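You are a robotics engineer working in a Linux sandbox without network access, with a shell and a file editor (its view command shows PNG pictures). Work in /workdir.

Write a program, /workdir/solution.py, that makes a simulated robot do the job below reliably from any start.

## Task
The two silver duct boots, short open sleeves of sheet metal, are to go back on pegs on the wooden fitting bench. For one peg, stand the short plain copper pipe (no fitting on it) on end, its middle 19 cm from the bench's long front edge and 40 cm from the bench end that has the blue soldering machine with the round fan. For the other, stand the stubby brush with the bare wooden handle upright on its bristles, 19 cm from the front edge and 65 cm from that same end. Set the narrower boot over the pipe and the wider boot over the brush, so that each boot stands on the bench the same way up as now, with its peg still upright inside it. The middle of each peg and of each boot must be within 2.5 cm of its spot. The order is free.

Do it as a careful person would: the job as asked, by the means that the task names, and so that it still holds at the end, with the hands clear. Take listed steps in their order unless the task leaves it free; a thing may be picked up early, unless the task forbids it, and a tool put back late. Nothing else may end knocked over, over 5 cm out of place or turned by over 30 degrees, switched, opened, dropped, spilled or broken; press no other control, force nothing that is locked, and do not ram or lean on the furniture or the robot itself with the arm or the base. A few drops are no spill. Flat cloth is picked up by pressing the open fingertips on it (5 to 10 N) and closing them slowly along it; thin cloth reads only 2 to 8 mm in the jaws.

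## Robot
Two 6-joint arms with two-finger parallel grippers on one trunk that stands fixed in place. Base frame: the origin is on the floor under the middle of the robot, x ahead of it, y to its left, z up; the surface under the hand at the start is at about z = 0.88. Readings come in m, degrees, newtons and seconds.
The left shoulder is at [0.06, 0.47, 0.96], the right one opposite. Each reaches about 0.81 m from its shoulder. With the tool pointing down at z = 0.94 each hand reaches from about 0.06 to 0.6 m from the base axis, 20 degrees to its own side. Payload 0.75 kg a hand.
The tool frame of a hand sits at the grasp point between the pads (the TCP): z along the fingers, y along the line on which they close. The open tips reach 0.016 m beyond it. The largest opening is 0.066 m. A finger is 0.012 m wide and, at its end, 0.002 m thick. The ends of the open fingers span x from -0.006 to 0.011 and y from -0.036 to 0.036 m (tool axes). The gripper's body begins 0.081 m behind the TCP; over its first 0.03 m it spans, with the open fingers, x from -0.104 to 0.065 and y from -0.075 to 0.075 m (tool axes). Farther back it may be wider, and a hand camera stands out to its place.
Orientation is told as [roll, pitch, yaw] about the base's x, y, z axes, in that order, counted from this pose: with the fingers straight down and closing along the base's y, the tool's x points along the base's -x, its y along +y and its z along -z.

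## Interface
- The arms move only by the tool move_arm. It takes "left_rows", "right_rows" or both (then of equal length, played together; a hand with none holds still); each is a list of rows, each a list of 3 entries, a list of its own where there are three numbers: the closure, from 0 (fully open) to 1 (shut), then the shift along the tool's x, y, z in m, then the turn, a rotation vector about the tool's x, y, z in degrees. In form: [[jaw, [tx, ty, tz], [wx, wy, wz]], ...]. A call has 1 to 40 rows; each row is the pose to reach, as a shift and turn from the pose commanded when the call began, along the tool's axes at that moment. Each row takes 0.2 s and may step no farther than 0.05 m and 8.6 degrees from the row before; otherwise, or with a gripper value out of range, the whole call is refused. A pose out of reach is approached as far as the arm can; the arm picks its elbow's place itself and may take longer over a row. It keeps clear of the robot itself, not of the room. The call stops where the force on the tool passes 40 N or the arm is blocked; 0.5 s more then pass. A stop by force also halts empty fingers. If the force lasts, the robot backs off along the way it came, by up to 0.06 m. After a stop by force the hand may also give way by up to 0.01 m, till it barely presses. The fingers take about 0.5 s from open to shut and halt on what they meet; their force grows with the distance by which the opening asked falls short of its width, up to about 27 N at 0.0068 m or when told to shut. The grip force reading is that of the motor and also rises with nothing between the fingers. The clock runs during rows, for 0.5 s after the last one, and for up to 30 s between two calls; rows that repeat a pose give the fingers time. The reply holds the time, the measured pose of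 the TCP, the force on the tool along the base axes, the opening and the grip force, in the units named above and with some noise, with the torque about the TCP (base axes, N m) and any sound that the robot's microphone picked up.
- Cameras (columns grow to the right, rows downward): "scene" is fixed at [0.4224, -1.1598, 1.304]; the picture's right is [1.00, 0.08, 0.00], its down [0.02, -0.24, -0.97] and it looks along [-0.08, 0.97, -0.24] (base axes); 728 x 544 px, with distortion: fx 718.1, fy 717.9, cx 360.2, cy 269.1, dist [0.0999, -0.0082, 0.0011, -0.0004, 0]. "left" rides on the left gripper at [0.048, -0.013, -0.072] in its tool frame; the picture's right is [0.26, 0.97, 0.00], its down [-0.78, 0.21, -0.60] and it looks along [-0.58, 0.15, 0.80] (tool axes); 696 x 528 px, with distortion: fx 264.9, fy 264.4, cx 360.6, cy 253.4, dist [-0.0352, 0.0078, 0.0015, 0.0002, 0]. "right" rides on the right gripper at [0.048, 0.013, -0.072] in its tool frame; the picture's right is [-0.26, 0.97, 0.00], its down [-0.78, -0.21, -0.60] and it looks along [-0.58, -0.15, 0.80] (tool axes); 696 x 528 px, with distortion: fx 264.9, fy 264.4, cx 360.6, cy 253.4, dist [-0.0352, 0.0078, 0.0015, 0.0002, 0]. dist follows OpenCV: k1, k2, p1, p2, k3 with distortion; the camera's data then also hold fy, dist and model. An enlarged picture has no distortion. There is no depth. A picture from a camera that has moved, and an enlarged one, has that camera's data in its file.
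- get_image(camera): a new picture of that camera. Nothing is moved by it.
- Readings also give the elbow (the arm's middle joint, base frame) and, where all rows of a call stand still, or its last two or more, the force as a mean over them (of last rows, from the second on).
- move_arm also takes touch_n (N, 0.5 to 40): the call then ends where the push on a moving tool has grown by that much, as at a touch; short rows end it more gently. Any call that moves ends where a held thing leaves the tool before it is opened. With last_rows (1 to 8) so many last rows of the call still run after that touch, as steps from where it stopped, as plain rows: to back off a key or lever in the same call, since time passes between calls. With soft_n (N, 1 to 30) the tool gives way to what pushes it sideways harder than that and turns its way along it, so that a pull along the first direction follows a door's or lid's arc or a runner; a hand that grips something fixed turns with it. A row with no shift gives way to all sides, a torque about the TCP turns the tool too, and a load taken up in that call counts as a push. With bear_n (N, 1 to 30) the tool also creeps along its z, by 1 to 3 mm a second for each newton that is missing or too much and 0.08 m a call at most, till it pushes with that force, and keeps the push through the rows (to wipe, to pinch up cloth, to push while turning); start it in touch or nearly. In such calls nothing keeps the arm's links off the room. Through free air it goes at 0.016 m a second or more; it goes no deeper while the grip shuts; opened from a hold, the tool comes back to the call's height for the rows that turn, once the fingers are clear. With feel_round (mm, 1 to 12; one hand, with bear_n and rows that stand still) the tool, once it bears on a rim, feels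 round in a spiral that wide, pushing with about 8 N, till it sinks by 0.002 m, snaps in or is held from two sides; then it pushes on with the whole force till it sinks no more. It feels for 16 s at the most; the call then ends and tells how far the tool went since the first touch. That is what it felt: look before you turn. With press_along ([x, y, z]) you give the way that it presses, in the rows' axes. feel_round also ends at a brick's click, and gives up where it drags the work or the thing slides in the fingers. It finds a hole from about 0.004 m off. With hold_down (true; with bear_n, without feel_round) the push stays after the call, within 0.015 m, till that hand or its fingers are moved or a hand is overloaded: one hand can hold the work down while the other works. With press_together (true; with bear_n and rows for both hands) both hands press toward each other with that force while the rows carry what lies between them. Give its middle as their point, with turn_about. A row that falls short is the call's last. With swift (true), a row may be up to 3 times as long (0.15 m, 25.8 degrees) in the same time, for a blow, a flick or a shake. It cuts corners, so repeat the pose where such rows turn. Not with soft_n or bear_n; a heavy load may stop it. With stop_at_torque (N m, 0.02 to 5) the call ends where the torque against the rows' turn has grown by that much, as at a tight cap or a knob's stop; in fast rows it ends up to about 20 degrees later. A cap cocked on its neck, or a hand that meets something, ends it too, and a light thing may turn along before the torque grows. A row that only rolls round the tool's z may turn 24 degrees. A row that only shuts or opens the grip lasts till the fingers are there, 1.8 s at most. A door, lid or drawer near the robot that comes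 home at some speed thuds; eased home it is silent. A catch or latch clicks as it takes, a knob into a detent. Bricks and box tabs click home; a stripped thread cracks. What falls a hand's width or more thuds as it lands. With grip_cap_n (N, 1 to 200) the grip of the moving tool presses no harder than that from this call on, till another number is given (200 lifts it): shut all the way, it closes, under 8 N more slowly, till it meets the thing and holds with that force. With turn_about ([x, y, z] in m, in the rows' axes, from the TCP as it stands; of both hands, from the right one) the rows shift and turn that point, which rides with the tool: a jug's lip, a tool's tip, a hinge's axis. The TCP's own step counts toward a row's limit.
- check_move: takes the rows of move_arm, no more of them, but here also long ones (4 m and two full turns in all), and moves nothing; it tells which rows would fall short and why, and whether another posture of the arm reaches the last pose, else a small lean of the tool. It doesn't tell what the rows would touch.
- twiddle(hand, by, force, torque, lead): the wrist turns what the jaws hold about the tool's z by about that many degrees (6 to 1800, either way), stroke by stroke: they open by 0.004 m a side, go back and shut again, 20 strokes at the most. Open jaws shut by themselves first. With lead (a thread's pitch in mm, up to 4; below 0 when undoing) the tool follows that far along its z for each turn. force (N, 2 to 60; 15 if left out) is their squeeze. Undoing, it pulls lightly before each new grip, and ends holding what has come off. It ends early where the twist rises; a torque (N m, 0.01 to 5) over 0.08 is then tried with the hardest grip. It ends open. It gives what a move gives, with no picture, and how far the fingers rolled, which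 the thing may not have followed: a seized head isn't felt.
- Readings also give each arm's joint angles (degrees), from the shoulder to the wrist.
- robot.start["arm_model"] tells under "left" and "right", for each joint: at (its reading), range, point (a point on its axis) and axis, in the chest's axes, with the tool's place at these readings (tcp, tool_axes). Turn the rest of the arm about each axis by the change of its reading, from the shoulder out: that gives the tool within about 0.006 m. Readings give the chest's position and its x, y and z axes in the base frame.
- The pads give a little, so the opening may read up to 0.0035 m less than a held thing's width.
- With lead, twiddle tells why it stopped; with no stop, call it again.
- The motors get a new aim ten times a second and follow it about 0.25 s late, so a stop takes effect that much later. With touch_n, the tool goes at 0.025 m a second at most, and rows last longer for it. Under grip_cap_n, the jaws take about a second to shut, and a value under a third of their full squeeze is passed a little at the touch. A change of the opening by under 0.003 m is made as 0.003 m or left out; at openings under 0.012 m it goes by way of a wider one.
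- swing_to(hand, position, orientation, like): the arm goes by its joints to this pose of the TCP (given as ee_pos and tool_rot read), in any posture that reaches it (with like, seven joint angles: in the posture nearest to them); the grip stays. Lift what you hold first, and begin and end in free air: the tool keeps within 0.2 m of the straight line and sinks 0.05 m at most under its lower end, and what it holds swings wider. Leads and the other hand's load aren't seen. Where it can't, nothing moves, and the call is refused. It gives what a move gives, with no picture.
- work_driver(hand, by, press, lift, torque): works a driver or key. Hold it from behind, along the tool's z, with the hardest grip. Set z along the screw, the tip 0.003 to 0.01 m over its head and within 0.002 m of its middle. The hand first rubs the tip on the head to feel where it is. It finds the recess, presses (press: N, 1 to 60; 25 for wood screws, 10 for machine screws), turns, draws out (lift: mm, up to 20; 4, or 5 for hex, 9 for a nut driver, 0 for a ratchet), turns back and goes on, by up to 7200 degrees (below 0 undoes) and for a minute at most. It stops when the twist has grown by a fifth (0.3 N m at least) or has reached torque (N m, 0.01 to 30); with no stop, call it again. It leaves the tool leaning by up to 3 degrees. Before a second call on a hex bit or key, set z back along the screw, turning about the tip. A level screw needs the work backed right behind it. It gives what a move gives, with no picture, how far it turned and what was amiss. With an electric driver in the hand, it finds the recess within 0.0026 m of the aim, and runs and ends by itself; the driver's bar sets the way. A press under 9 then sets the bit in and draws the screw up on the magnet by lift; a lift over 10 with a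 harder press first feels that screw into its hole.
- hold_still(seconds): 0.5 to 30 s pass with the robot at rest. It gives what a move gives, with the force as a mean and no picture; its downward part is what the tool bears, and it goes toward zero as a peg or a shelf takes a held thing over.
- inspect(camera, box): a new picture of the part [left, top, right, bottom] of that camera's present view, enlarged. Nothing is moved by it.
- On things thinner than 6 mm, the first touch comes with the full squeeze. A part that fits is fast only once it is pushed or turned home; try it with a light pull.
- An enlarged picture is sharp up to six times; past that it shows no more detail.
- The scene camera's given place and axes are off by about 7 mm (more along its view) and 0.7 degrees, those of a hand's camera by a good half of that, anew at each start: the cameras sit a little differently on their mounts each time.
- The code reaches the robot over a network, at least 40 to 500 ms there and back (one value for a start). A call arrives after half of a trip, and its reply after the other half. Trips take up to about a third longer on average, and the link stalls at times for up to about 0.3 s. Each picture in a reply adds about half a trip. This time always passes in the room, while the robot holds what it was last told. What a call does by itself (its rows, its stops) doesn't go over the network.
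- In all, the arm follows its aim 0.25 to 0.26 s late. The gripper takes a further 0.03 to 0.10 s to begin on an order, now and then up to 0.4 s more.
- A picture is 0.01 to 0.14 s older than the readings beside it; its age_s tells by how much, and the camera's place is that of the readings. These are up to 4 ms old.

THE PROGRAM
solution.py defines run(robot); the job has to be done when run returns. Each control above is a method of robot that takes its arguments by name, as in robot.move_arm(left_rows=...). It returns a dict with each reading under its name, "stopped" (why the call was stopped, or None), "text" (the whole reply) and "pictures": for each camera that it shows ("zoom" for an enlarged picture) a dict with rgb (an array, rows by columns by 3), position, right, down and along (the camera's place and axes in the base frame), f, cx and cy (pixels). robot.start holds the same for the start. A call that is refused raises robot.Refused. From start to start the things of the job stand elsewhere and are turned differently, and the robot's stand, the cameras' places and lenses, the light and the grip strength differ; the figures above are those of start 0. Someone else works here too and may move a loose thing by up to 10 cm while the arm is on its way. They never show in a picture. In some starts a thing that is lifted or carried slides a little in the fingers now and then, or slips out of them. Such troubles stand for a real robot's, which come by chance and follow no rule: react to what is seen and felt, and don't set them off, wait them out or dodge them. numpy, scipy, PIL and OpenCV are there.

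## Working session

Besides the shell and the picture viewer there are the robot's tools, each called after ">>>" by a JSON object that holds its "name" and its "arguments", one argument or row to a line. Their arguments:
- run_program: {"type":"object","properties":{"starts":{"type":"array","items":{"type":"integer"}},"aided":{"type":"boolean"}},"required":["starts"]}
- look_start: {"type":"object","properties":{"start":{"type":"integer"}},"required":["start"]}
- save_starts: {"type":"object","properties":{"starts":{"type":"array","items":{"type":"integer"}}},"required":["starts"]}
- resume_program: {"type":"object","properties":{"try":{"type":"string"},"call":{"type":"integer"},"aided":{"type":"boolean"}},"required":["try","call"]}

Start 0 reads:
time: 0.0
left_ee_pos: [0.3308, 0.1268, 1.0569]
left_tool_rot: [0.5, 0.6, -0.1]
left_contact_force: [0.6, 0.2, -0.4]
left_wrist_torque: [0.03, 0.04, 0.0]
left_grip_width: 0.066
left_gripper_force: 0.0
left_joint angles: [51.7, 16.3, 0.0, 68.9, 0.1, 95.7, 51.6]
left_elbow: [0.148, 0.3588, 1.231]
right_ee_pos: [0.3113, -0.1701, 1.0975]
right_tool_rot: [-0.5, 0.4, 0.0]
right_contact_force: [-1.1, -0.3, -0.9]
right_wrist_torque: [0.0, -0.04, -0.02]
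right_grip_width: 0.066
right_gripper_force: 0.0
right_joint angles: [50.1, 7.3, 0.0, 73.6, 0.0, 99.7, 50.0]
right_elbow: [0.1219, -0.3949, 1.2499]
chest position: [0.0001, 0.0, 0.96]
chest axes: [[1.0, 0.0, 0.0], [0.0, 1.0, 0.0], [0.0, 0.0, 1.0]]
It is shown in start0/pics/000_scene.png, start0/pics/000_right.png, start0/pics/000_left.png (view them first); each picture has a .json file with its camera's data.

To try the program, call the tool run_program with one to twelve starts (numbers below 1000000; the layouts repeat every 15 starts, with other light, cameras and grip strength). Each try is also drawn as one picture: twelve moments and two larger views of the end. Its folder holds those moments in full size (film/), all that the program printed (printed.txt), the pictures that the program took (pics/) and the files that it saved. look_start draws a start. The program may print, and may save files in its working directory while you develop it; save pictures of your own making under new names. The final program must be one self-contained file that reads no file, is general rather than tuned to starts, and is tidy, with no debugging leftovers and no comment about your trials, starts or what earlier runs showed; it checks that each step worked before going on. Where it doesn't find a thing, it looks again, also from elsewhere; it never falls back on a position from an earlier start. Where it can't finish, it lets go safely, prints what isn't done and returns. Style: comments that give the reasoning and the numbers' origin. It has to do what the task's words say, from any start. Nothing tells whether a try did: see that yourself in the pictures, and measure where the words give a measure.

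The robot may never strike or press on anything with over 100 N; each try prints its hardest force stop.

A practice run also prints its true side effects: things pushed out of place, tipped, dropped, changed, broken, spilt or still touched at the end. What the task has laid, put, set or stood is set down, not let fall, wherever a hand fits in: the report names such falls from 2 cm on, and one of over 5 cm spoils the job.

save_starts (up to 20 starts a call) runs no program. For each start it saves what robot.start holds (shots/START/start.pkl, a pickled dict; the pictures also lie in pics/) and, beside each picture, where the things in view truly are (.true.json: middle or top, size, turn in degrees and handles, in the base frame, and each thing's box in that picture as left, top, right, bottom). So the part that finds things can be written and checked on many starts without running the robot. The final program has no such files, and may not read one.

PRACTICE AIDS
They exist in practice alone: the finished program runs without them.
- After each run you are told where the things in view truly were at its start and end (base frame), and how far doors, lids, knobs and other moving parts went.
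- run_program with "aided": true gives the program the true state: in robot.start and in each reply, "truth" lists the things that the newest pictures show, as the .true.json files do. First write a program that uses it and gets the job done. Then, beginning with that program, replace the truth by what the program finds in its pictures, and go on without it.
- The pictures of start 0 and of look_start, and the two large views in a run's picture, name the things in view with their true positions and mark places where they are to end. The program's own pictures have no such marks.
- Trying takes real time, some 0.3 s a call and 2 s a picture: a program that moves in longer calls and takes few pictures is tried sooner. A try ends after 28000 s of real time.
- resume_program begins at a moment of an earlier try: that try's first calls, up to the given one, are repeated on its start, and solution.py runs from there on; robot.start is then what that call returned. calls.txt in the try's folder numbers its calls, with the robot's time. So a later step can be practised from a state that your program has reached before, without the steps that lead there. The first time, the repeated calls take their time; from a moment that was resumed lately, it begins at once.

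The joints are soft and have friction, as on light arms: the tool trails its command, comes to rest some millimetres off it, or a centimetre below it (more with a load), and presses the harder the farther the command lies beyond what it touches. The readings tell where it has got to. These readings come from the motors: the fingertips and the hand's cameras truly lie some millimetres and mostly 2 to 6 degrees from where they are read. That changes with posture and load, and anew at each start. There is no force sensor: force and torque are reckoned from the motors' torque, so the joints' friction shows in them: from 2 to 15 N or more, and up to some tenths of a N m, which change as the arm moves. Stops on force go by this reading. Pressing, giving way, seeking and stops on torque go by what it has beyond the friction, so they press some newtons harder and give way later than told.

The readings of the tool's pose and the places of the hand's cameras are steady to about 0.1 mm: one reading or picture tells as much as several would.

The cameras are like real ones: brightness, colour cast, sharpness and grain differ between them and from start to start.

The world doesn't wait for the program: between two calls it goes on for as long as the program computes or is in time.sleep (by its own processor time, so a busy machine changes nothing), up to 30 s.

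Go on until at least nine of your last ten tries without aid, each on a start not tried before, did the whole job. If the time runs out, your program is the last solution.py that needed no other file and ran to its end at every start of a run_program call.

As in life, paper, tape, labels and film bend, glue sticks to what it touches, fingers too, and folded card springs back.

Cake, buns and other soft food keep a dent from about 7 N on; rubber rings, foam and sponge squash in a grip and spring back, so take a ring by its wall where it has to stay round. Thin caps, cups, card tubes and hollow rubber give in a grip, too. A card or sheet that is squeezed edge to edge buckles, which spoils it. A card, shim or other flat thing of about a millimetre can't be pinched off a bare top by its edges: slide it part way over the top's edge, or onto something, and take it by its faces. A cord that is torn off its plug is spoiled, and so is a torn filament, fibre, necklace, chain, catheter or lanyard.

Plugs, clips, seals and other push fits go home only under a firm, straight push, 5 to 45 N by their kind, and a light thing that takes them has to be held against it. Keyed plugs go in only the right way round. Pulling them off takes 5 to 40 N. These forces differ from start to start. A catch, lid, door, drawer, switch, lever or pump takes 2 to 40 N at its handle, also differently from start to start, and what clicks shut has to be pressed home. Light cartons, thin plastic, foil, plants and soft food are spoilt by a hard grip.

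```bash
cd /workdir; ls -laR . | head -50; cat start0/pics/*.json; nproc; free -g; python3 -c "import cv2, scipy, numpy, sys; print(cv2.__version__, scipy.__version__, numpy.__version__, sys.version)"; pip list 2>/dev/null
```

```text
.:
total 16
drwxr-xr-x  4 agent agent 4096 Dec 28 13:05 .
drwxr-xr-x 22 root  root  4096 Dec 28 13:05 ..
drwxr-xr-x  2 agent agent 4096 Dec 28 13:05 pics
drwxr-xr-x  3 agent agent 4096 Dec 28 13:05 start0

./pics:
total 8
drwxr-xr-x 2 agent agent 4096 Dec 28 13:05 .
drwxr-xr-x 4 agent agent 4096 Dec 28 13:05 ..

./start0:
total 12
drwxr-xr-x 3 agent agent 4096 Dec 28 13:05 .
drwxr-xr-x 4 agent agent 4096 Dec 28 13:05 ..
drwxr-xr-x 2 agent agent 4096 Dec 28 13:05 pics

./start0/pics:
total 1624
drwxr-xr-x 2 agent agent   4096 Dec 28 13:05 .
drwxr-xr-x 3 agent agent   4096 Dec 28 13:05 ..
-rw-r--r-- 1 agent agent    274 Jan  1  1970 000_left.json
-rw-r--r-- 1 agent agent 553333 Jan  1  1970 000_left.png
-rw-r--r-- 1 agent agent    279 Jan  1  1970 000_right.json
-rw-r--r-- 1 agent agent 507212 Jan  1  1970 000_right.png
-rw-r--r-- 1 agent agent    274 Jan  1  1970 000_scene.json
-rw-r--r-- 1 agent agent 576779 Jan  1  1970 000_scene.png
{"position": [0.2826, 0.113, 1.1302], "right": [-0.2537, 0.9672, 0.0104], "down": [0.782, 0.1986, 0.5909], "along": [0.5695, 0.1581, -0.8066], "f": 264.9, "cx": 360.6, "cy": 253.4, "fy": 264.4, "dist": [-0.0352, 0.0078, 0.0015, 0.0002, 0], "model": "radial", "age_s": 0.027}{"position": [0.2637, -0.1562, 1.1694], "right": [0.2571, 0.9664, -0.0113], "down": [0.7788, -0.2002, 0.5944], "along": [0.5721, -0.1615, -0.8041], "f": 264.9, "cx": 360.6, "cy": 253.4, "fy": 264.4, "dist": [-0.0352, 0.0078, 0.0015, 0.0002, 0], "model": "radial", "age_s": 0.021}{"position": [0.4224, -1.1598, 1.304], "right": [0.9966, 0.082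, 0.0], "down": [0.0199, -0.2413, -0.9703], "along": [-0.0796, 0.967, -0.2421], "f": 718.1, "cx": 360.2, "cy": 269.1, "fy": 717.9, "dist": [0.0999, -0.0082, 0.0011, -0.0004, 0], "model": "radial", "age_s": 0.022}2
               total        used        free      shared  buff/cache   available
Mem:               3           0           3           0           0           3
Swap:              0           0           0
4.12.0 1.16.1 2.3.5 3.13.15 (main, Aug  5 2026, 12:25:43) [GCC 15.3.0]
```

View /workdir/start0/pics/000_scene.png

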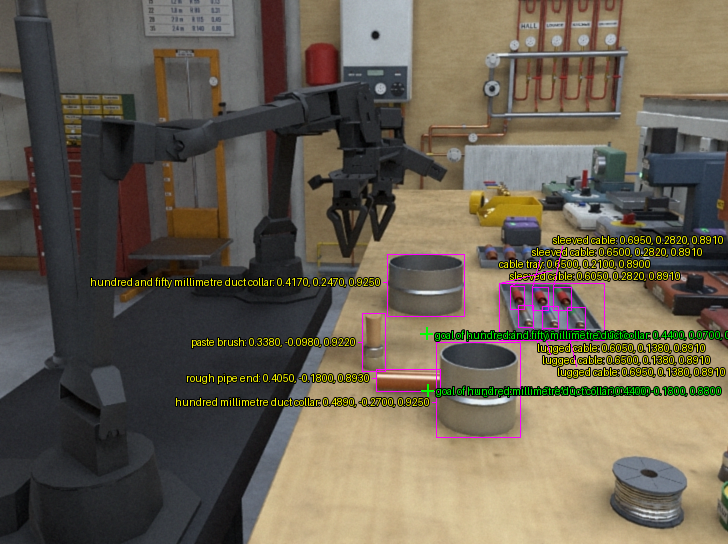

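View /workdir/start0/pics/000_right.png

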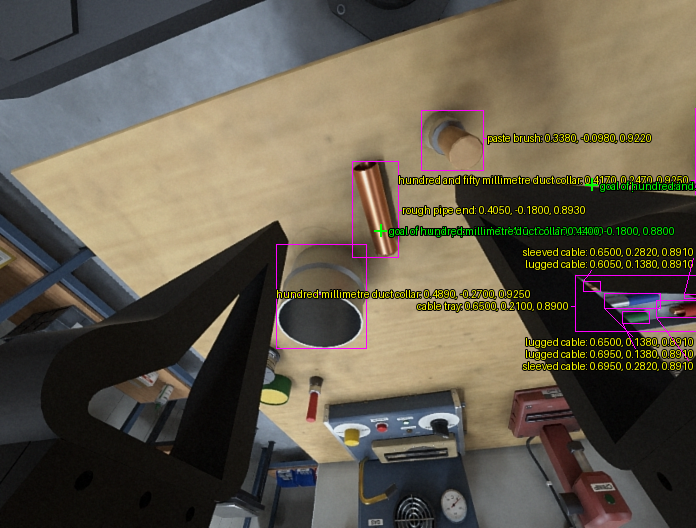

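View /workdir/start0/pics/000_left.png

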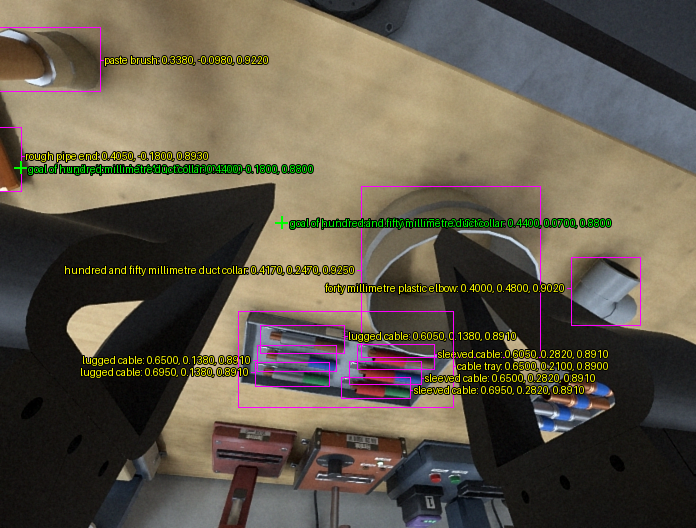

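>>> {"name": "save_starts", "arguments": {
  "starts": [0,1,2,3,4,5,6,7,8,9,10,11,12,13,14,15,16,17,18,19]
}}

```text
shots/0: start.pkl, pics/000_scene.true.json, pics/000_right.true.json, pics/000_left.true.json
shots/1: start.pkl, pics/000_scene.true.json, pics/000_right.true.json, pics/000_left.true.json
shots/2: start.pkl, pics/000_scene.true.json, pics/000_right.true.json, pics/000_left.true.json
shots/3: start.pkl, pics/000_scene.true.json, pics/000_right.true.json, pics/000_left.true.json
shots/4: start.pkl, pics/000_scene.true.json, pics/000_right.true.json, pics/000_left.true.json
shots/5: start.pkl, pics/000_scene.true.json, pics/000_right.true.json, pics/000_left.true.json
shots/6: start.pkl, pics/000_scene.true.json, pics/000_right.true.json, pics/000_left.true.json
shots/7: start.pkl, pics/000_scene.true.json, pics/000_right.true.json, pics/000_left.true.json
shots/8: start.pkl, pics/000_scene.true.json, pics/000_right.true.json, pics/000_left.true.json
shots/9: start.pkl, pics/000_scene.true.json, pics/000_right.true.json, pics/000_left.true.json
shots/10: start.pkl, pics/000_scene.true.json, pics/000_right.true.json, pics/000_left.true.json
shots/11: start.pkl, pics/000_scene.true.json, pics/000_right.true.json, pics/000_left.true.json
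shots/12: start.pkl, pics/000_scene.true.json, pics/000_right.true.json, pics/000_left.true.json
shots/13: start.pkl, pics/000_scene.true.json, pics/000_right.true.json, pics/000_left.true.json
shots/14: start.pkl, pics/000_scene.true.json, pics/000_right.true.json, pics/000_left.true.json
shots/15: start.pkl, pics/000_scene.true.json, pics/000_right.true.json, pics/000_left.true.json
shots/16: start.pkl, pics/000_scene.true.json, pics/000_right.true.json, pics/000_left.true.json
shots/17: start.pkl, pics/000_scene.true.json, pics/000_right.true.json, pics/000_left.true.json
shots/18: start.pkl, pics/000_scene.true.json, pics/000_right.true.json, pics/000_left.true.json
shots/19: start.pkl, pics/000_scene.true.json, pics/000_right.true.json, pics/000_left.true.json
```

```bash
cd /workdir; ls shots/0 shots/0/pics; cat shots/0/pics/000_scene.true.json; echo; python3 -c "
import pickle,pprint
s=pickle.load(open('shots/0/start.pkl','rb'))
for k,v in s.items():
    if k=='pictures':
        for c,p in v.items():
            print(c,{a:(b if a!='rgb' else b.shape) for a,b in p.items()})
    else:
        print(k); pprint.pprint(v,width=200)
"
```

```text
shots/0:
pics
start.pkl

shots/0/pics:
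000_left.json
000_left.png
000_left.true.json
000_right.json
000_right.png
000_right.true.json
000_scene.json
000_scene.png
000_scene.true.json
{"time_s": 0.0, "things": [{"name": "rough pipe end", "centre": [0.405, -0.18, 0.893], "size": [0.028, 0.027, 0.11], "yaw": 90.0, "tilt": 90, "foot_top_z": [0.88, 0.907], "box": [376, 369, 440, 391]}, {"name": "fitting bench", "top": [0.38, 0.7, 0.88], "size": [2.2, 0.22], "yaw": 90.0}, {"name": "paste brush", "centre": [0.338, -0.098, 0.922], "size": [0.037, 0.037, 0.085], "yaw": 1.0, "tilt": 0, "foot_top_z": [0.88, 0.965], "box": [362, 313, 385, 371]}, {"name": "hundred millimetre duct collar", "centre": [0.489, -0.27, 0.925], "size": [0.102, 0.102, 0.09], "yaw": 87.0, "tilt": 0, "foot_top_z": [0.88, 0.97], "box": [436, 342, 520, 437]}, {"name": "hundred and fifty millimetre duct collar", "centre": [0.417, 0.247, 0.925], "size": [0.152, 0.152, 0.09], "yaw": 121.0, "tilt": 0, "foot_top_z": [0.88, 0.97], "box": [387, 254, 464, 316]}, {"name": "lugged cable", "centre": [0.605, 0.138, 0.891], "size": [0.12, 0.016, 0.016], "yaw": -90.0, "tilt": 0, "foot_top_z": [0.883, 0.899], "box": [518, 305, 533, 327]}, {"name": "sleeved cable", "centre": [0.605, 0.282, 0.891], "size": [0.12, 0.016, 0.016], "yaw": -90.0, "tilt": 0, "foot_top_z": [0.883, 0.899], "box": [510, 286, 524, 309]}, {"name": "lugged cable", "centre": [0.65, 0.138, 0.891], "size": [0.12, 0.016, 0.016], "yaw": -90.0, "tilt": 0, "foot_top_z": [0.883, 0.899], "box": [542, 306, 558, 328]}, {"name": "cable tray", "centre": [0.65, 0.21, 0.89], "size": [0.3, 0.15, 0.02], "yaw": -90.0, "tilt": 0, "foot_top_z": [0.88, 0.9], "box": [499, 283, 604, 340]}, {"name": "forty millimetre plastic elbow", "centre": [0.4, 0.48, 0.902], "size": [0.074, 0.074, 0.044], "yaw": 90.0, "tilt": 0, "foot_top_z":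 [0.88, 0.924]}, {"name": "sleeved cable", "centre": [0.65, 0.282, 0.891], "size": [0.12, 0.016, 0.016], "yaw": -90.0, "tilt": 0, "foot_top_z": [0.883, 0.899], "box": [532, 287, 548, 310]}, {"name": "lugged cable", "centre": [0.695, 0.138, 0.891], "size": [0.12, 0.016, 0.016], "yaw": -90.0, "tilt": 0, "foot_top_z": [0.883, 0.899], "box": [567, 307, 585, 329]}, {"name": "sleeved cable", "centre": [0.695, 0.282, 0.891], "size": [0.12, 0.016, 0.016], "yaw": -90.0, "tilt": 0, "foot_top_z": [0.883, 0.899], "box": [553, 287, 571, 310]}]}
stopped
None
text
('time: 0.0\n'
 'left_ee_pos: [0.3308, 0.1268, 1.0569]\n'
 'left_tool_rot: [0.5, 0.6, -0.1]\n'
 'left_contact_force: [0.6, 0.2, -0.4]\n'
 'left_wrist_torque: [0.03, 0.04, 0.0]\n'
 'left_grip_width: 0.066\n'
 'left_gripper_force: 0.0\n'
 'left_joint angles: [51.7, 16.3, 0.0, 68.9, 0.1, 95.7, 51.6]\n'
 'left_elbow: [0.148, 0.3588, 1.231]\n'
 'right_ee_pos: [0.3113, -0.1701, 1.0975]\n'
 'right_tool_rot: [-0.5, 0.4, 0.0]\n'
 'right_contact_force: [-1.1, -0.3, -0.9]\n'
 'right_wrist_torque: [0.0, -0.04, -0.02]\n'
 'right_grip_width: 0.066\n'
 'right_gripper_force: 0.0\n'
 'right_joint angles: [50.1, 7.3, 0.0, 73.6, 0.0, 99.7, 50.0]\n'
 'right_elbow: [0.1219, -0.3949, 1.2499]\n'
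 'chest position: [0.0001, 0.0, 0.96]\n'
 'chest axes: [[1.0, 0.0, 0.0], [0.0, 1.0, 0.0], [0.0, 0.0, 1.0]]')
time
0.0
left_ee_pos
[0.3308, 0.1268, 1.0569]
left_tool_rot
[0.5, 0.6, -0.1]
left_contact_force
[0.6, 0.2, -0.4]
left_wrist_torque
[0.03, 0.04, 0.0]
left_grip_width
0.066
left_gripper_force
0.0
left_joint angles
[51.7, 16.3, 0.0, 68.9, 0.1, 95.7, 51.6]
left_elbow
[0.148, 0.3588, 1.231]
right_ee_pos
[0.3113, -0.1701, 1.0975]
right_tool_rot
[-0.5, 0.4, 0.0]
right_contact_force
[-1.1, -0.3, -0.9]
right_wrist_torque
[0.0, -0.04, -0.02]
right_grip_width
0.066
right_gripper_force
0.0
right_joint angles
[50.1, 7.3, 0.0, 73.6, 0.0, 99.7, 50.0]
right_elbow
[0.1219, -0.3949, 1.2499]
chest position
[0.0001, 0.0, 0.96]
chest axes
[[1.0, 0.0, 0.0], [0.0, 1.0, 0.0], [0.0, 0.0, 1.0]]
scene {'position': array([ 0.4224, -1.1598,  1.304 ]), 'right': array([0.9966, 0.082 , 0.    ]), 'down': array([ 0.0199, -0.2413, -0.9703]), 'along': array([-0.0796,  0.967 , -0.2421]), 'f': 718.1, 'cx': 360.2, 'cy': 269.1, 'fy': 717.9, 'dist': array([ 0.0999, -0.0082,  0.0011, -0.0004,  0.    ]), 'model': 'radial', 'age_s': 0.022, 'rgb': (544, 728, 3)}
right {'position': array([ 0.2637, -0.1562,  1.1694]), 'right': array([ 0.2571,  0.9664, -0.0113]), 'down': array([ 0.7788, -0.2002,  0.5944]), 'along': array([ 0.5721, -0.1615, -0.8041]), 'f': 264.9, 'cx': 360.6, 'cy': 253.4, 'fy': 264.4, 'dist': array([-0.0352,  0.0078,  0.0015,  0.0002,  0.    ]), 'model': 'radial', 'age_s': 0.021, 'rgb': (528, 696, 3)}
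left {'position': array([0.2826, 0.113 , 1.1302]), 'right': array([-0.2537,  0.9672,  0.0104]), 'down': array([0.782 , 0.1986, 0.5909]), 'along': array([ 0.5695,  0.1581, -0.8066]), 'f': 264.9, 'cx': 360.6, 'cy': 253.4, 'fy': 264.4, 'dist': array([-0.0352,  0.0078,  0.0015,  0.0002,  0.    ]), 'model': 'radial', 'age_s': 0.027, 'rgb': (528, 696, 3)}
arm_model
{'left': {'at': [51.67, 16.26, 0.0, 68.88, 0.15, 95.68, 51.58],
          'axis': [[0.0, 0.0, -1.0], [0.7845, 0.6201, 0.0], [0.0, 0.0, 0.0], [0.7845, 0.6201, 0.0], [-0.6179, 0.7817, -0.0847], [0.7846, 0.62, -0.0026], [0.0109, -0.0096, 0.9999]],
          'point': [[0.06, 0.47, -0.048], [0.06, 0.47, 0.0], [0.06, 0.47, 0.0], [0.1476, 0.3592, 0.2713], [0.2711, 0.2029, 0.2883], [0.3329, 0.1247, 0.2967], [0.3318, 0.1257, 0.192]],
          'range': [[-175.0, 175.0], [-104.0, 70.0], [0.0, 0.0], [2.0, 178.0], [-175.0, 175.0], [-105.0, 126.0], [-175.0, 175.0]],
          'slides': [False, False, False, False, False, False, False],
          'tcp': [0.3308, 0.1267, 0.097],
          'tool_axes': [[-0.9999, 0.0011, 0.0101], [0.0012, 1.0, 0.0096], [-0.0101, 0.0096, -0.9999]]},
 'right': {'at': [50.06, 7.31, 0.0, 73.63, -0.02, 99.7, 50.0],
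           'axis': [[0.0, 0.0, 1.0], [-0.7668, 0.6419, 0.0], [0.0, 0.0, 0.0], [-0.7668, 0.6419, 0.0], [0.6339, 0.7572, 0.1575], [-0.7667, 0.642, -0.0003], [-0.0069, -0.0088, -0.9999]],
           'point': [[0.06, -0.47, -0.0481], [0.06, -0.47, 0.0], [0.06, -0.47, 0.0], [0.1224, -0.3955, 0.29], [0.2492, -0.244, 0.3215], [0.3126, -0.1683, 0.3372], [0.3119, -0.1692, 0.2325]],
           'range': [[-175.0, 175.0], [-104.0, 70.0], [0.0, 0.0], [2.0, 178.0], [-175.0, 175.0], [-105.0, 126.0], [-175.0, 175.0]],
           'slides': [False, False, False, False, False, False, False],
           'tcp': [0.3113, -0.1701, 0.1375],
           'tool_axes': [[-1.0, -0.0002, 0.0061], [-0.0002, 1.0, -0.0088], [-0.0061, -0.0088, -0.9999]]}}
```

```bash
cd /workdir; python3 -c "
import json,pickle
for i in range(20):
    s=pickle.load(open(f'shots/{i}/start.pkl','rb'))
    print('==',i,s['left_ee_pos'],s['right_ee_pos'],s['chest position'],s['chest axes'][0], s['pictures']['scene']['position'], s['pictures']['scene']['along'], s['pictures']['scene']['f'],s['pictures']['left']['f'])
    seen={}
    for c in ['scene','left','right']:
        for t in json.load(open(f'shots/{i}/pics/000_{c}.true.json'))['things']:
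            if 'cable' in t['name'] and 'tray' not in t['name']: continue
            seen[(t['name'],str(t.get('centre',t.get('top'))))]=t
    for k,t in sorted(seen.items()):
        print('   ',t['name'],t.get('centre',t.get('top')),t['size'],t['yaw'],t.get('tilt'))
"
python3 -c "
from PIL import Image
for c in ['scene','left','right']:
  for k in range(0,18,6):
    ims=[Image.open(f'/workdir/shots/{i}/pics/000_{c}.png') for i in range(k,k+6)]
    w,h=ims[0].size
    M=Image.new('RGB',(w*3,h*2))
    for j,im in enumerate(ims): M.paste(im,((j%3)*w,(j//3)*h))
    M.save(f'/tmp/m_{c}_{k}.png')
"
```

```text
== 0 [0.3308, 0.1268, 1.0569] [0.3113, -0.1701, 1.0975] [0.0001, 0.0, 0.96] [1.0, 0.0, 0.0] [ 0.4224 -1.1598  1.304 ] [-0.0796  0.967  -0.2421] 718.1 264.9
    cable tray [0.65, 0.21, 0.89] [0.3, 0.15, 0.02] -90.0 0
    fitting bench [0.38, 0.7, 0.88] [2.2, 0.22] 90.0 None
    forty millimetre plastic elbow [0.4, 0.48, 0.902] [0.074, 0.074, 0.044] 90.0 0
    hundred and fifty millimetre duct collar [0.417, 0.247, 0.925] [0.152, 0.152, 0.09] 121.0 0
    hundred millimetre duct collar [0.489, -0.27, 0.925] [0.102, 0.102, 0.09] 87.0 0
    paste brush [0.338, -0.098, 0.922] [0.037, 0.037, 0.085] 1.0 0
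    rough pipe end [0.405, -0.18, 0.893] [0.028, 0.027, 0.11] 90.0 90
== 1 [0.2856, 0.0523, 1.0572] [0.2956, -0.1961, 1.1418] [0.0001, -0.0001, 0.9599] [1.0, 0.0, 0.0] [ 0.6393 -0.7392  1.3998] [-0.4784  0.709  -0.5181] 689.9 264.9
    cable tray [0.6, 0.21, 0.89] [0.3, 0.15, 0.02] -90.0 0
    fitting bench [0.33, 0.7, 0.88] [2.2, 0.22] 90.0 None
    hundred and fifty millimetre duct collar [0.309, 0.31, 0.925] [0.152, 0.152, 0.09] 174.0 0
    hundred millimetre duct collar [0.336, -0.368, 0.925] [0.102, 0.102, 0.09] -64.0 0
    paste brush [0.29, -0.058, 0.922] [0.037, 0.037, 0.085] -100.0 0
    rough pipe end [0.355, -0.18, 0.893] [0.028, 0.027, 0.11] 90.0 90
== 2 [0.2783, 0.0835, 1.0571] [0.3376, -0.2468, 1.0585] [-0.0001, 0.0001, 0.9601] [1.0, 0.0, 0.0] [0.5455 0.6934 1.323 ] [-0.3706 -0.8466 -0.382 ] 718.1 264.9
    cable tray [0.6, 0.21, 0.89] [0.3, 0.15, 0.02] -90.0 0
    flux brush [0.71, -0.39, 0.92] [0.029, 0.029, 0.08] 90.0 0
    forty millimetre plastic elbow [0.35, 0.48, 0.902] [0.074, 0.074, 0.044] 90.0 0
    hundred and fifty millimetre duct collar [0.307, 0.238, 0.925] [0.152, 0.152, 0.09] -99.0 0
    hundred millimetre duct collar [0.308, -0.389, 0.925] [0.102, 0.102, 0.09] 31.0 0
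    paste brush [0.284, -0.074, 0.922] [0.037, 0.037, 0.085] 108.0 0
    rough pipe end [0.355, -0.18, 0.893] [0.028, 0.027, 0.11] 90.0 90
    solder reel [0.6, -0.46, 0.9] [0.07, 0.07, 0.04] 90.0 0
== 3 [0.2791, 0.0799, 1.0573] [0.2834, -0.2123, 1.1558] [-0.0001, 0.0, 0.9599] [1.0, 0.0, 0.0] [ 0.8367 -0.7982  1.1957] [-0.5894  0.7744 -0.2302] 718.1 264.9
    cable tray [0.65, 0.21, 0.89] [0.3, 0.15, 0.02] -90.0 0
    fitting bench [0.38, 0.7, 0.88] [2.2, 0.22] 90.0 None
    forty millimetre plastic elbow [0.4, 0.48, 0.902] [0.074, 0.074, 0.044] 90.0 0
    hundred and fifty millimetre duct collar [0.38, 0.194, 0.925] [0.152, 0.152, 0.09] 8.0 0
    hundred millimetre duct collar [0.489, -0.385, 0.925] [0.102, 0.102, 0.09] -141.0 0
    paste brush [0.382, -0.116, 0.922] [0.037, 0.037, 0.085] -106.0 0
    rough pipe end [0.405, -0.18, 0.893] [0.028, 0.027, 0.11] 90.0 90
== 4 [0.2807, 0.0729, 1.0929] [0.3187, -0.1534, 1.0578] [-0.0, 0.0001, 0.9599] [1.0, 0.0, 0.0] [ 0.6522 -0.7088  1.2846] [-0.5372  0.7607 -0.3644] 718.1 264.9
    cable tray [0.6, 0.21, 0.89] [0.3, 0.15, 0.02] -90.0 0
    fitting bench [0.33, 0.7, 0.88] [2.2, 0.22] 90.0 None
    hundred and fifty millimetre duct collar [0.304, 0.293, 0.925] [0.152, 0.152, 0.09] -28.0 0
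    hundred millimetre duct collar [0.299, -0.311, 0.925] [0.102, 0.102, 0.09] 46.0 0
    paste brush [0.33, -0.053, 0.922] [0.037, 0.037, 0.085] 90.0 0
    rough pipe end [0.355, -0.18, 0.893] [0.028, 0.027, 0.11] 90.0 90
== 5 [0.2754, 0.0914, 1.0577] [0.3461, -0.2352, 1.0846] [-0.0, 0.0, 0.96] [1.0, 0.0004, 0.0] [ 0.0765 -0.8599  1.2312] [ 0.3543  0.8959 -0.2681] 718.1 264.9
    cable tray [0.65, 0.21, 0.89] [0.3, 0.15, 0.02] -90.0 0
    fitting bench [0.38, 0.7, 0.88] [2.2, 0.22] 90.0 None
    forty millimetre plastic elbow [0.4, 0.48, 0.902] [0.074, 0.074, 0.044] 90.0 0
    hundred and fifty millimetre duct collar [0.387, 0.255, 0.925] [0.152, 0.152, 0.09] 178.0 0
    hundred millimetre duct collar [0.365, -0.366, 0.925] [0.102, 0.102, 0.09] 26.0 0
    paste brush [0.389, -0.13, 0.922] [0.037, 0.037, 0.085] 8.0 0
    rough pipe end [0.405, -0.18, 0.893] [0.028, 0.027, 0.11] 90.0 90
    solder reel [0.65, -0.46, 0.9] [0.07, 0.07, 0.04] 90.0 0
== 6 [0.2712, 0.1032, 1.1047] [0.2728, -0.0986, 1.0579] [-0.0, -0.0002, 0.9601] [1.0, 0.0, 0.0] [ 0.3854 -0.7529  1.1715] [-0.2745  0.943  -0.1881] 718.1 264.9
    cable tray [0.6, 0.26, 0.89] [0.3, 0.15, 0.02] -90.0 0
    hundred and fifty millimetre duct collar [0.352, 0.266, 0.925] [0.152, 0.152, 0.09] 123.0 0
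    hundred millimetre duct collar [0.256, -0.253, 0.925] [0.102, 0.102, 0.09] -16.0 0
    paste brush [0.291, -0.053, 0.922] [0.037, 0.037, 0.085] 74.0 0
    rough pipe end [0.355, -0.13, 0.893] [0.028, 0.027, 0.11] 90.0 90
== 7 [0.2902, 0.0105, 1.0553] [0.2753, -0.2228, 1.1503] [0.0001, -0.0001, 0.9601] [1.0, 0.0004, 0.0] [ 0.5856 -0.885   1.2876] [-0.4202  0.8293 -0.3682] 718.1 264.9
    cable tray [0.6, 0.16, 0.89] [0.3, 0.15, 0.02] -90.0 0
    fitting bench [0.33, 0.65, 0.88] [2.2, 0.22] 90.0 None
    forty millimetre plastic elbow [0.35, 0.43, 0.902] [0.074, 0.074, 0.044] 90.0 0
    hundred and fifty millimetre duct collar [0.262, 0.211, 0.925] [0.152, 0.152, 0.09] -1.0 0
    hundred millimetre duct collar [0.345, -0.434, 0.925] [0.102, 0.102, 0.09] 53.0 0
    paste brush [0.303, -0.065, 0.922] [0.037, 0.037, 0.085] -50.0 0
    rough pipe end [0.355, -0.23, 0.893] [0.028, 0.027, 0.11] 90.0 90
== 8 [0.2751, 0.0933, 1.057] [0.3174, -0.1569, 1.0803] [-0.0, -0.0001, 0.96] [1.0, 0.0004, 0.0] [ 0.8734 -0.5947  1.1658] [-0.6973  0.6961 -0.1708] 718.1 264.9
    fitting bench [0.38, 0.75, 0.88] [2.2, 0.22] 90.0 None
    hundred and fifty millimetre duct collar [0.44, 0.296, 0.925] [0.152, 0.152, 0.09] -76.0 0
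    hundred millimetre duct collar [0.371, -0.271, 0.925] [0.102, 0.102, 0.09] 49.0 0
    paste brush [0.385, -0.021, 0.922] [0.037, 0.037, 0.085] -149.0 0
    rough pipe end [0.405, -0.13, 0.893] [0.028, 0.027, 0.11] 90.0 90
== 9 [0.2818, 0.0701, 1.0825] [0.3927, -0.2882, 1.0585] [0.0001, -0.0001, 0.9601] [1.0, 0.0, 0.0] [0.3549 0.773  1.3235] [-0.0378 -0.9231 -0.3827] 718.1 264.9
    cable tray [0.65, 0.16, 0.89] [0.3, 0.15, 0.02] -90.0 0
    fitting bench [0.38, 0.65, 0.88] [2.2, 0.22] 90.0 None
    flux brush [0.76, -0.44, 0.92] [0.029, 0.029, 0.08] 90.0 0
    forty millimetre plastic elbow [0.4, 0.43, 0.902] [0.074, 0.074, 0.044] 90.0 0
    hundred and fifty millimetre duct collar [0.389, 0.219, 0.925] [0.152, 0.152, 0.09] -135.0 0
    hundred millimetre duct collar [0.42, -0.332, 0.925] [0.102, 0.102, 0.09] 126.0 0
    paste brush [0.357, -0.174, 0.922] [0.037, 0.037, 0.085] 55.0 0
    rough pipe end [0.405, -0.23, 0.893] [0.028, 0.027, 0.11] 90.0 90
    solder reel [0.65, -0.51, 0.9] [0.07, 0.07, 0.04] 90.0 0
== 10 [0.2866, 0.045, 1.0567] [0.2987, -0.1915, 1.1377] [0.0001, -0.0001, 0.96] [1.0, 0.0, 0.0] [ 0.9166 -0.3593  1.3279] [-0.8407  0.3396 -0.4219] 718.1 264.9
    cable tray [0.6, 0.21, 0.89] [0.3, 0.15, 0.02] -90.0 0
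    hundred and fifty millimetre duct collar [0.31, 0.21, 0.925] [0.152, 0.152, 0.09] 121.0 0
    hundred millimetre duct collar [0.286, -0.323, 0.925] [0.102, 0.102, 0.09] 87.0 0
    paste brush [0.324, -0.039, 0.922] [0.037, 0.037, 0.085] 63.0 0
    rough pipe end [0.355, -0.18, 0.893] [0.028, 0.027, 0.11] 90.0 90
== 11 [0.2783, 0.0817, 1.0573] [0.3439, -0.239, 1.0583] [-0.0002, -0.0, 0.96] [1.0, 0.0, 0.0] [ 0.778  -1.0368  1.3388] [-0.4257  0.8594 -0.2832] 718.1 264.9
    cable tray [0.65, 0.21, 0.89] [0.3, 0.15, 0.02] -90.0 0
    forty millimetre plastic elbow [0.4, 0.48, 0.902] [0.074, 0.074, 0.044] 90.0 0
    hundred and fifty millimetre duct collar [0.443, 0.313, 0.925] [0.152, 0.152, 0.09] 143.0 0
    hundred millimetre duct collar [0.336, -0.298, 0.925] [0.102, 0.102, 0.09] -14.0 0
    paste brush [0.39, -0.102, 0.922] [0.037, 0.037, 0.085] 118.0 0
    rough pipe end [0.405, -0.18, 0.893] [0.028, 0.027, 0.11] 90.0 90
    solder reel [0.65, -0.46, 0.9] [0.07, 0.07, 0.04] 90.0 0
== 12 [0.2758, 0.0898, 1.0578] [0.2864, -0.2087, 1.1484] [0.0, 0.0002, 0.9601] [1.0, 0.0, 0.0] [1.2747 0.5332 1.4659] [-0.7936 -0.5038 -0.3411] 718.1 264.9
    cable tray [0.6, 0.21, 0.89] [0.3, 0.15, 0.02] -90.0 0
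    forty millimetre plastic elbow [0.35, 0.48, 0.902] [0.074, 0.074, 0.044] 90.0 0
    hundred and fifty millimetre duct collar [0.304, 0.205, 0.925] [0.152, 0.152, 0.09] -27.0 0
    hundred millimetre duct collar [0.429, -0.407, 0.925] [0.102, 0.102, 0.09] 59.0 0
    paste brush [0.291, -0.073, 0.922] [0.037, 0.037, 0.085] -178.0 0
    rough pipe end [0.355, -0.18, 0.893] [0.028, 0.027, 0.11] 90.0 90
== 13 [0.2835, 0.0619, 1.0568] [0.3216, -0.1487, 1.0583] [0.0, -0.0, 0.9601] [1.0, 0.0, 0.0] [ 0.6896 -1.1858  1.3492] [-0.329   0.8997 -0.287 ] 718.1 264.9
    cable tray [0.65, 0.21, 0.89] [0.3, 0.15, 0.02] -90.0 0
    fitting bench [0.38, 0.7, 0.88] [2.2, 0.22] 90.0 None
    hundred and fifty millimetre duct collar [0.351, 0.301, 0.925] [0.152, 0.152, 0.09] 127.0 0
    hundred millimetre duct collar [0.438, -0.375, 0.925] [0.102, 0.102, 0.09] -22.0 0
    paste brush [0.359, -0.063, 0.922] [0.037, 0.037, 0.085] 85.0 0
    rough pipe end [0.405, -0.18, 0.893] [0.028, 0.027, 0.11] 90.0 90
== 14 [0.2852, 0.0542, 1.0863] [0.3228, -0.1452, 1.0578] [-0.0001, 0.0001, 0.9601] [1.0, 0.0, 0.0] [ 0.9325 -0.5397  1.256 ] [-0.7638  0.5665 -0.3095] 718.1 264.9
    cable tray [0.6, 0.21, 0.89] [0.3, 0.15, 0.02] -90.0 0
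    fitting bench [0.33, 0.7, 0.88] [2.2, 0.22] 90.0 None
    hundred and fifty millimetre duct collar [0.334, 0.282, 0.925] [0.152, 0.152, 0.09] 124.0 0
    hundred millimetre duct collar [0.405, -0.312, 0.925] [0.102, 0.102, 0.09] -61.0 0
    paste brush [0.293, -0.05, 0.922] [0.037, 0.037, 0.085] -156.0 0
    rough pipe end [0.355, -0.18, 0.893] [0.028, 0.027, 0.11] 90.0 90
== 15 [0.2837, 0.0597, 1.0565] [0.2604, -0.1283, 1.0963] [-0.0002, 0.0001, 0.9598] [1.0, 0.0, 0.0] [ 0.4071 -0.8049  1.2804] [-0.0831  0.9385 -0.3352] 718.1 264.9
    cable tray [0.65, 0.21, 0.89] [0.3, 0.15, 0.02] -90.0 0
    fitting bench [0.38, 0.7, 0.88] [2.2, 0.22] 90.0 None
    hundred and fifty millimetre duct collar [0.417, 0.247, 0.925] [0.152, 0.152, 0.09] 121.0 0
    hundred millimetre duct collar [0.489, -0.27, 0.925] [0.102, 0.102, 0.09] 87.0 0
    paste brush [0.338, -0.098, 0.922] [0.037, 0.037, 0.085] 1.0 0
    rough pipe end [0.405, -0.18, 0.893] [0.028, 0.027, 0.11] 90.0 90
== 16 [0.2755, 0.0909, 1.0578] [0.3083, -0.1751, 1.0582] [-0.0, 0.0001, 0.96] [1.0, 0.0, 0.0] [ 0.9212 -0.5746  1.1926] [-0.7902  0.5787 -0.202 ] 718.1 264.9
    cable tray [0.6, 0.21, 0.89] [0.3, 0.15, 0.02] -90.0 0
    forty millimetre plastic elbow [0.35, 0.48, 0.902] [0.074, 0.074, 0.044] 90.0 0
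    hundred and fifty millimetre duct collar [0.309, 0.31, 0.925] [0.152, 0.152, 0.09] 174.0 0
    hundred millimetre duct collar [0.336, -0.368, 0.925] [0.102, 0.102, 0.09] -64.0 0
    paste brush [0.29, -0.058, 0.922] [0.037, 0.037, 0.085] -100.0 0
    rough pipe end [0.355, -0.18, 0.893] [0.028, 0.027, 0.11] 90.0 90
== 17 [0.2847, 0.0592, 1.0867] [0.3078, -0.175, 1.0845] [0.0, 0.0001, 0.9598] [1.0, 0.0, 0.0] [ 0.6764 -0.784   1.2442] [-0.5549  0.775  -0.3025] 718.1 264.9
    cable tray [0.6, 0.21, 0.89] [0.3, 0.15, 0.02] -90.0 0
    fitting bench [0.33, 0.7, 0.88] [2.2, 0.22] 90.0 None
    hundred and fifty millimetre duct collar [0.307, 0.238, 0.925] [0.152, 0.152, 0.09] -99.0 0
    hundred millimetre duct collar [0.308, -0.389, 0.925] [0.102, 0.102, 0.09] 31.0 0
    paste brush [0.284, -0.074, 0.922] [0.037, 0.037, 0.085] 108.0 0
    rough pipe end [0.355, -0.18, 0.893] [0.028, 0.027, 0.11] 90.0 90
== 18 [0.2805, 0.0752, 1.0574] [0.3492, -0.2297, 1.0582] [0.0002, -0.0, 0.9602] [1.0, 0.0, 0.0] [ 0.0497 -0.89    1.2242] [ 0.4447  0.8646 -0.2337] 718.1 264.9
    cable tray [0.65, 0.21, 0.89] [0.3, 0.15, 0.02] -90.0 0
    fitting bench [0.38, 0.7, 0.88] [2.2, 0.22] 90.0 None
    forty millimetre plastic elbow [0.4, 0.48, 0.902] [0.074, 0.074, 0.044] 90.0 0
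    hundred and fifty millimetre duct collar [0.38, 0.194, 0.925] [0.152, 0.152, 0.09] 8.0 0
    hundred millimetre duct collar [0.489, -0.385, 0.925] [0.102, 0.102, 0.09] -141.0 0
    paste brush [0.382, -0.116, 0.922] [0.037, 0.037, 0.085] -106.0 0
    rough pipe end [0.405, -0.18, 0.893] [0.028, 0.027, 0.11] 90.0 90
    solder reel [0.65, -0.46, 0.9] [0.07, 0.07, 0.04] 90.0 0
== 19 [0.2716, 0.1008, 1.0574] [0.3014, -0.1856, 1.0962] [-0.0001, -0.0001, 0.96] [1.0, 0.0, 0.0] [ 0.6172 -0.6844  1.3924] [-0.4839  0.7068 -0.516 ] 718.1 264.9
    cable tray [0.6, 0.21, 0.89] [0.3, 0.15, 0.02] -90.0 0
    fitting bench [0.33, 0.7, 0.88] [2.2, 0.22] 90.0 None
    forty millimetre plastic elbow [0.35, 0.48, 0.902] [0.074, 0.074, 0.044] 90.0 0
    hundred and fifty millimetre duct collar [0.304, 0.293, 0.925] [0.152, 0.152, 0.09] -28.0 0
    hundred millimetre duct collar [0.299, -0.311, 0.925] [0.102, 0.102, 0.09] 46.0 0
    paste brush [0.33, -0.053, 0.922] [0.037, 0.037, 0.085] 90.0 0
    rough pipe end [0.355, -0.18, 0.893] [0.028, 0.027, 0.11] 90.0 90
```

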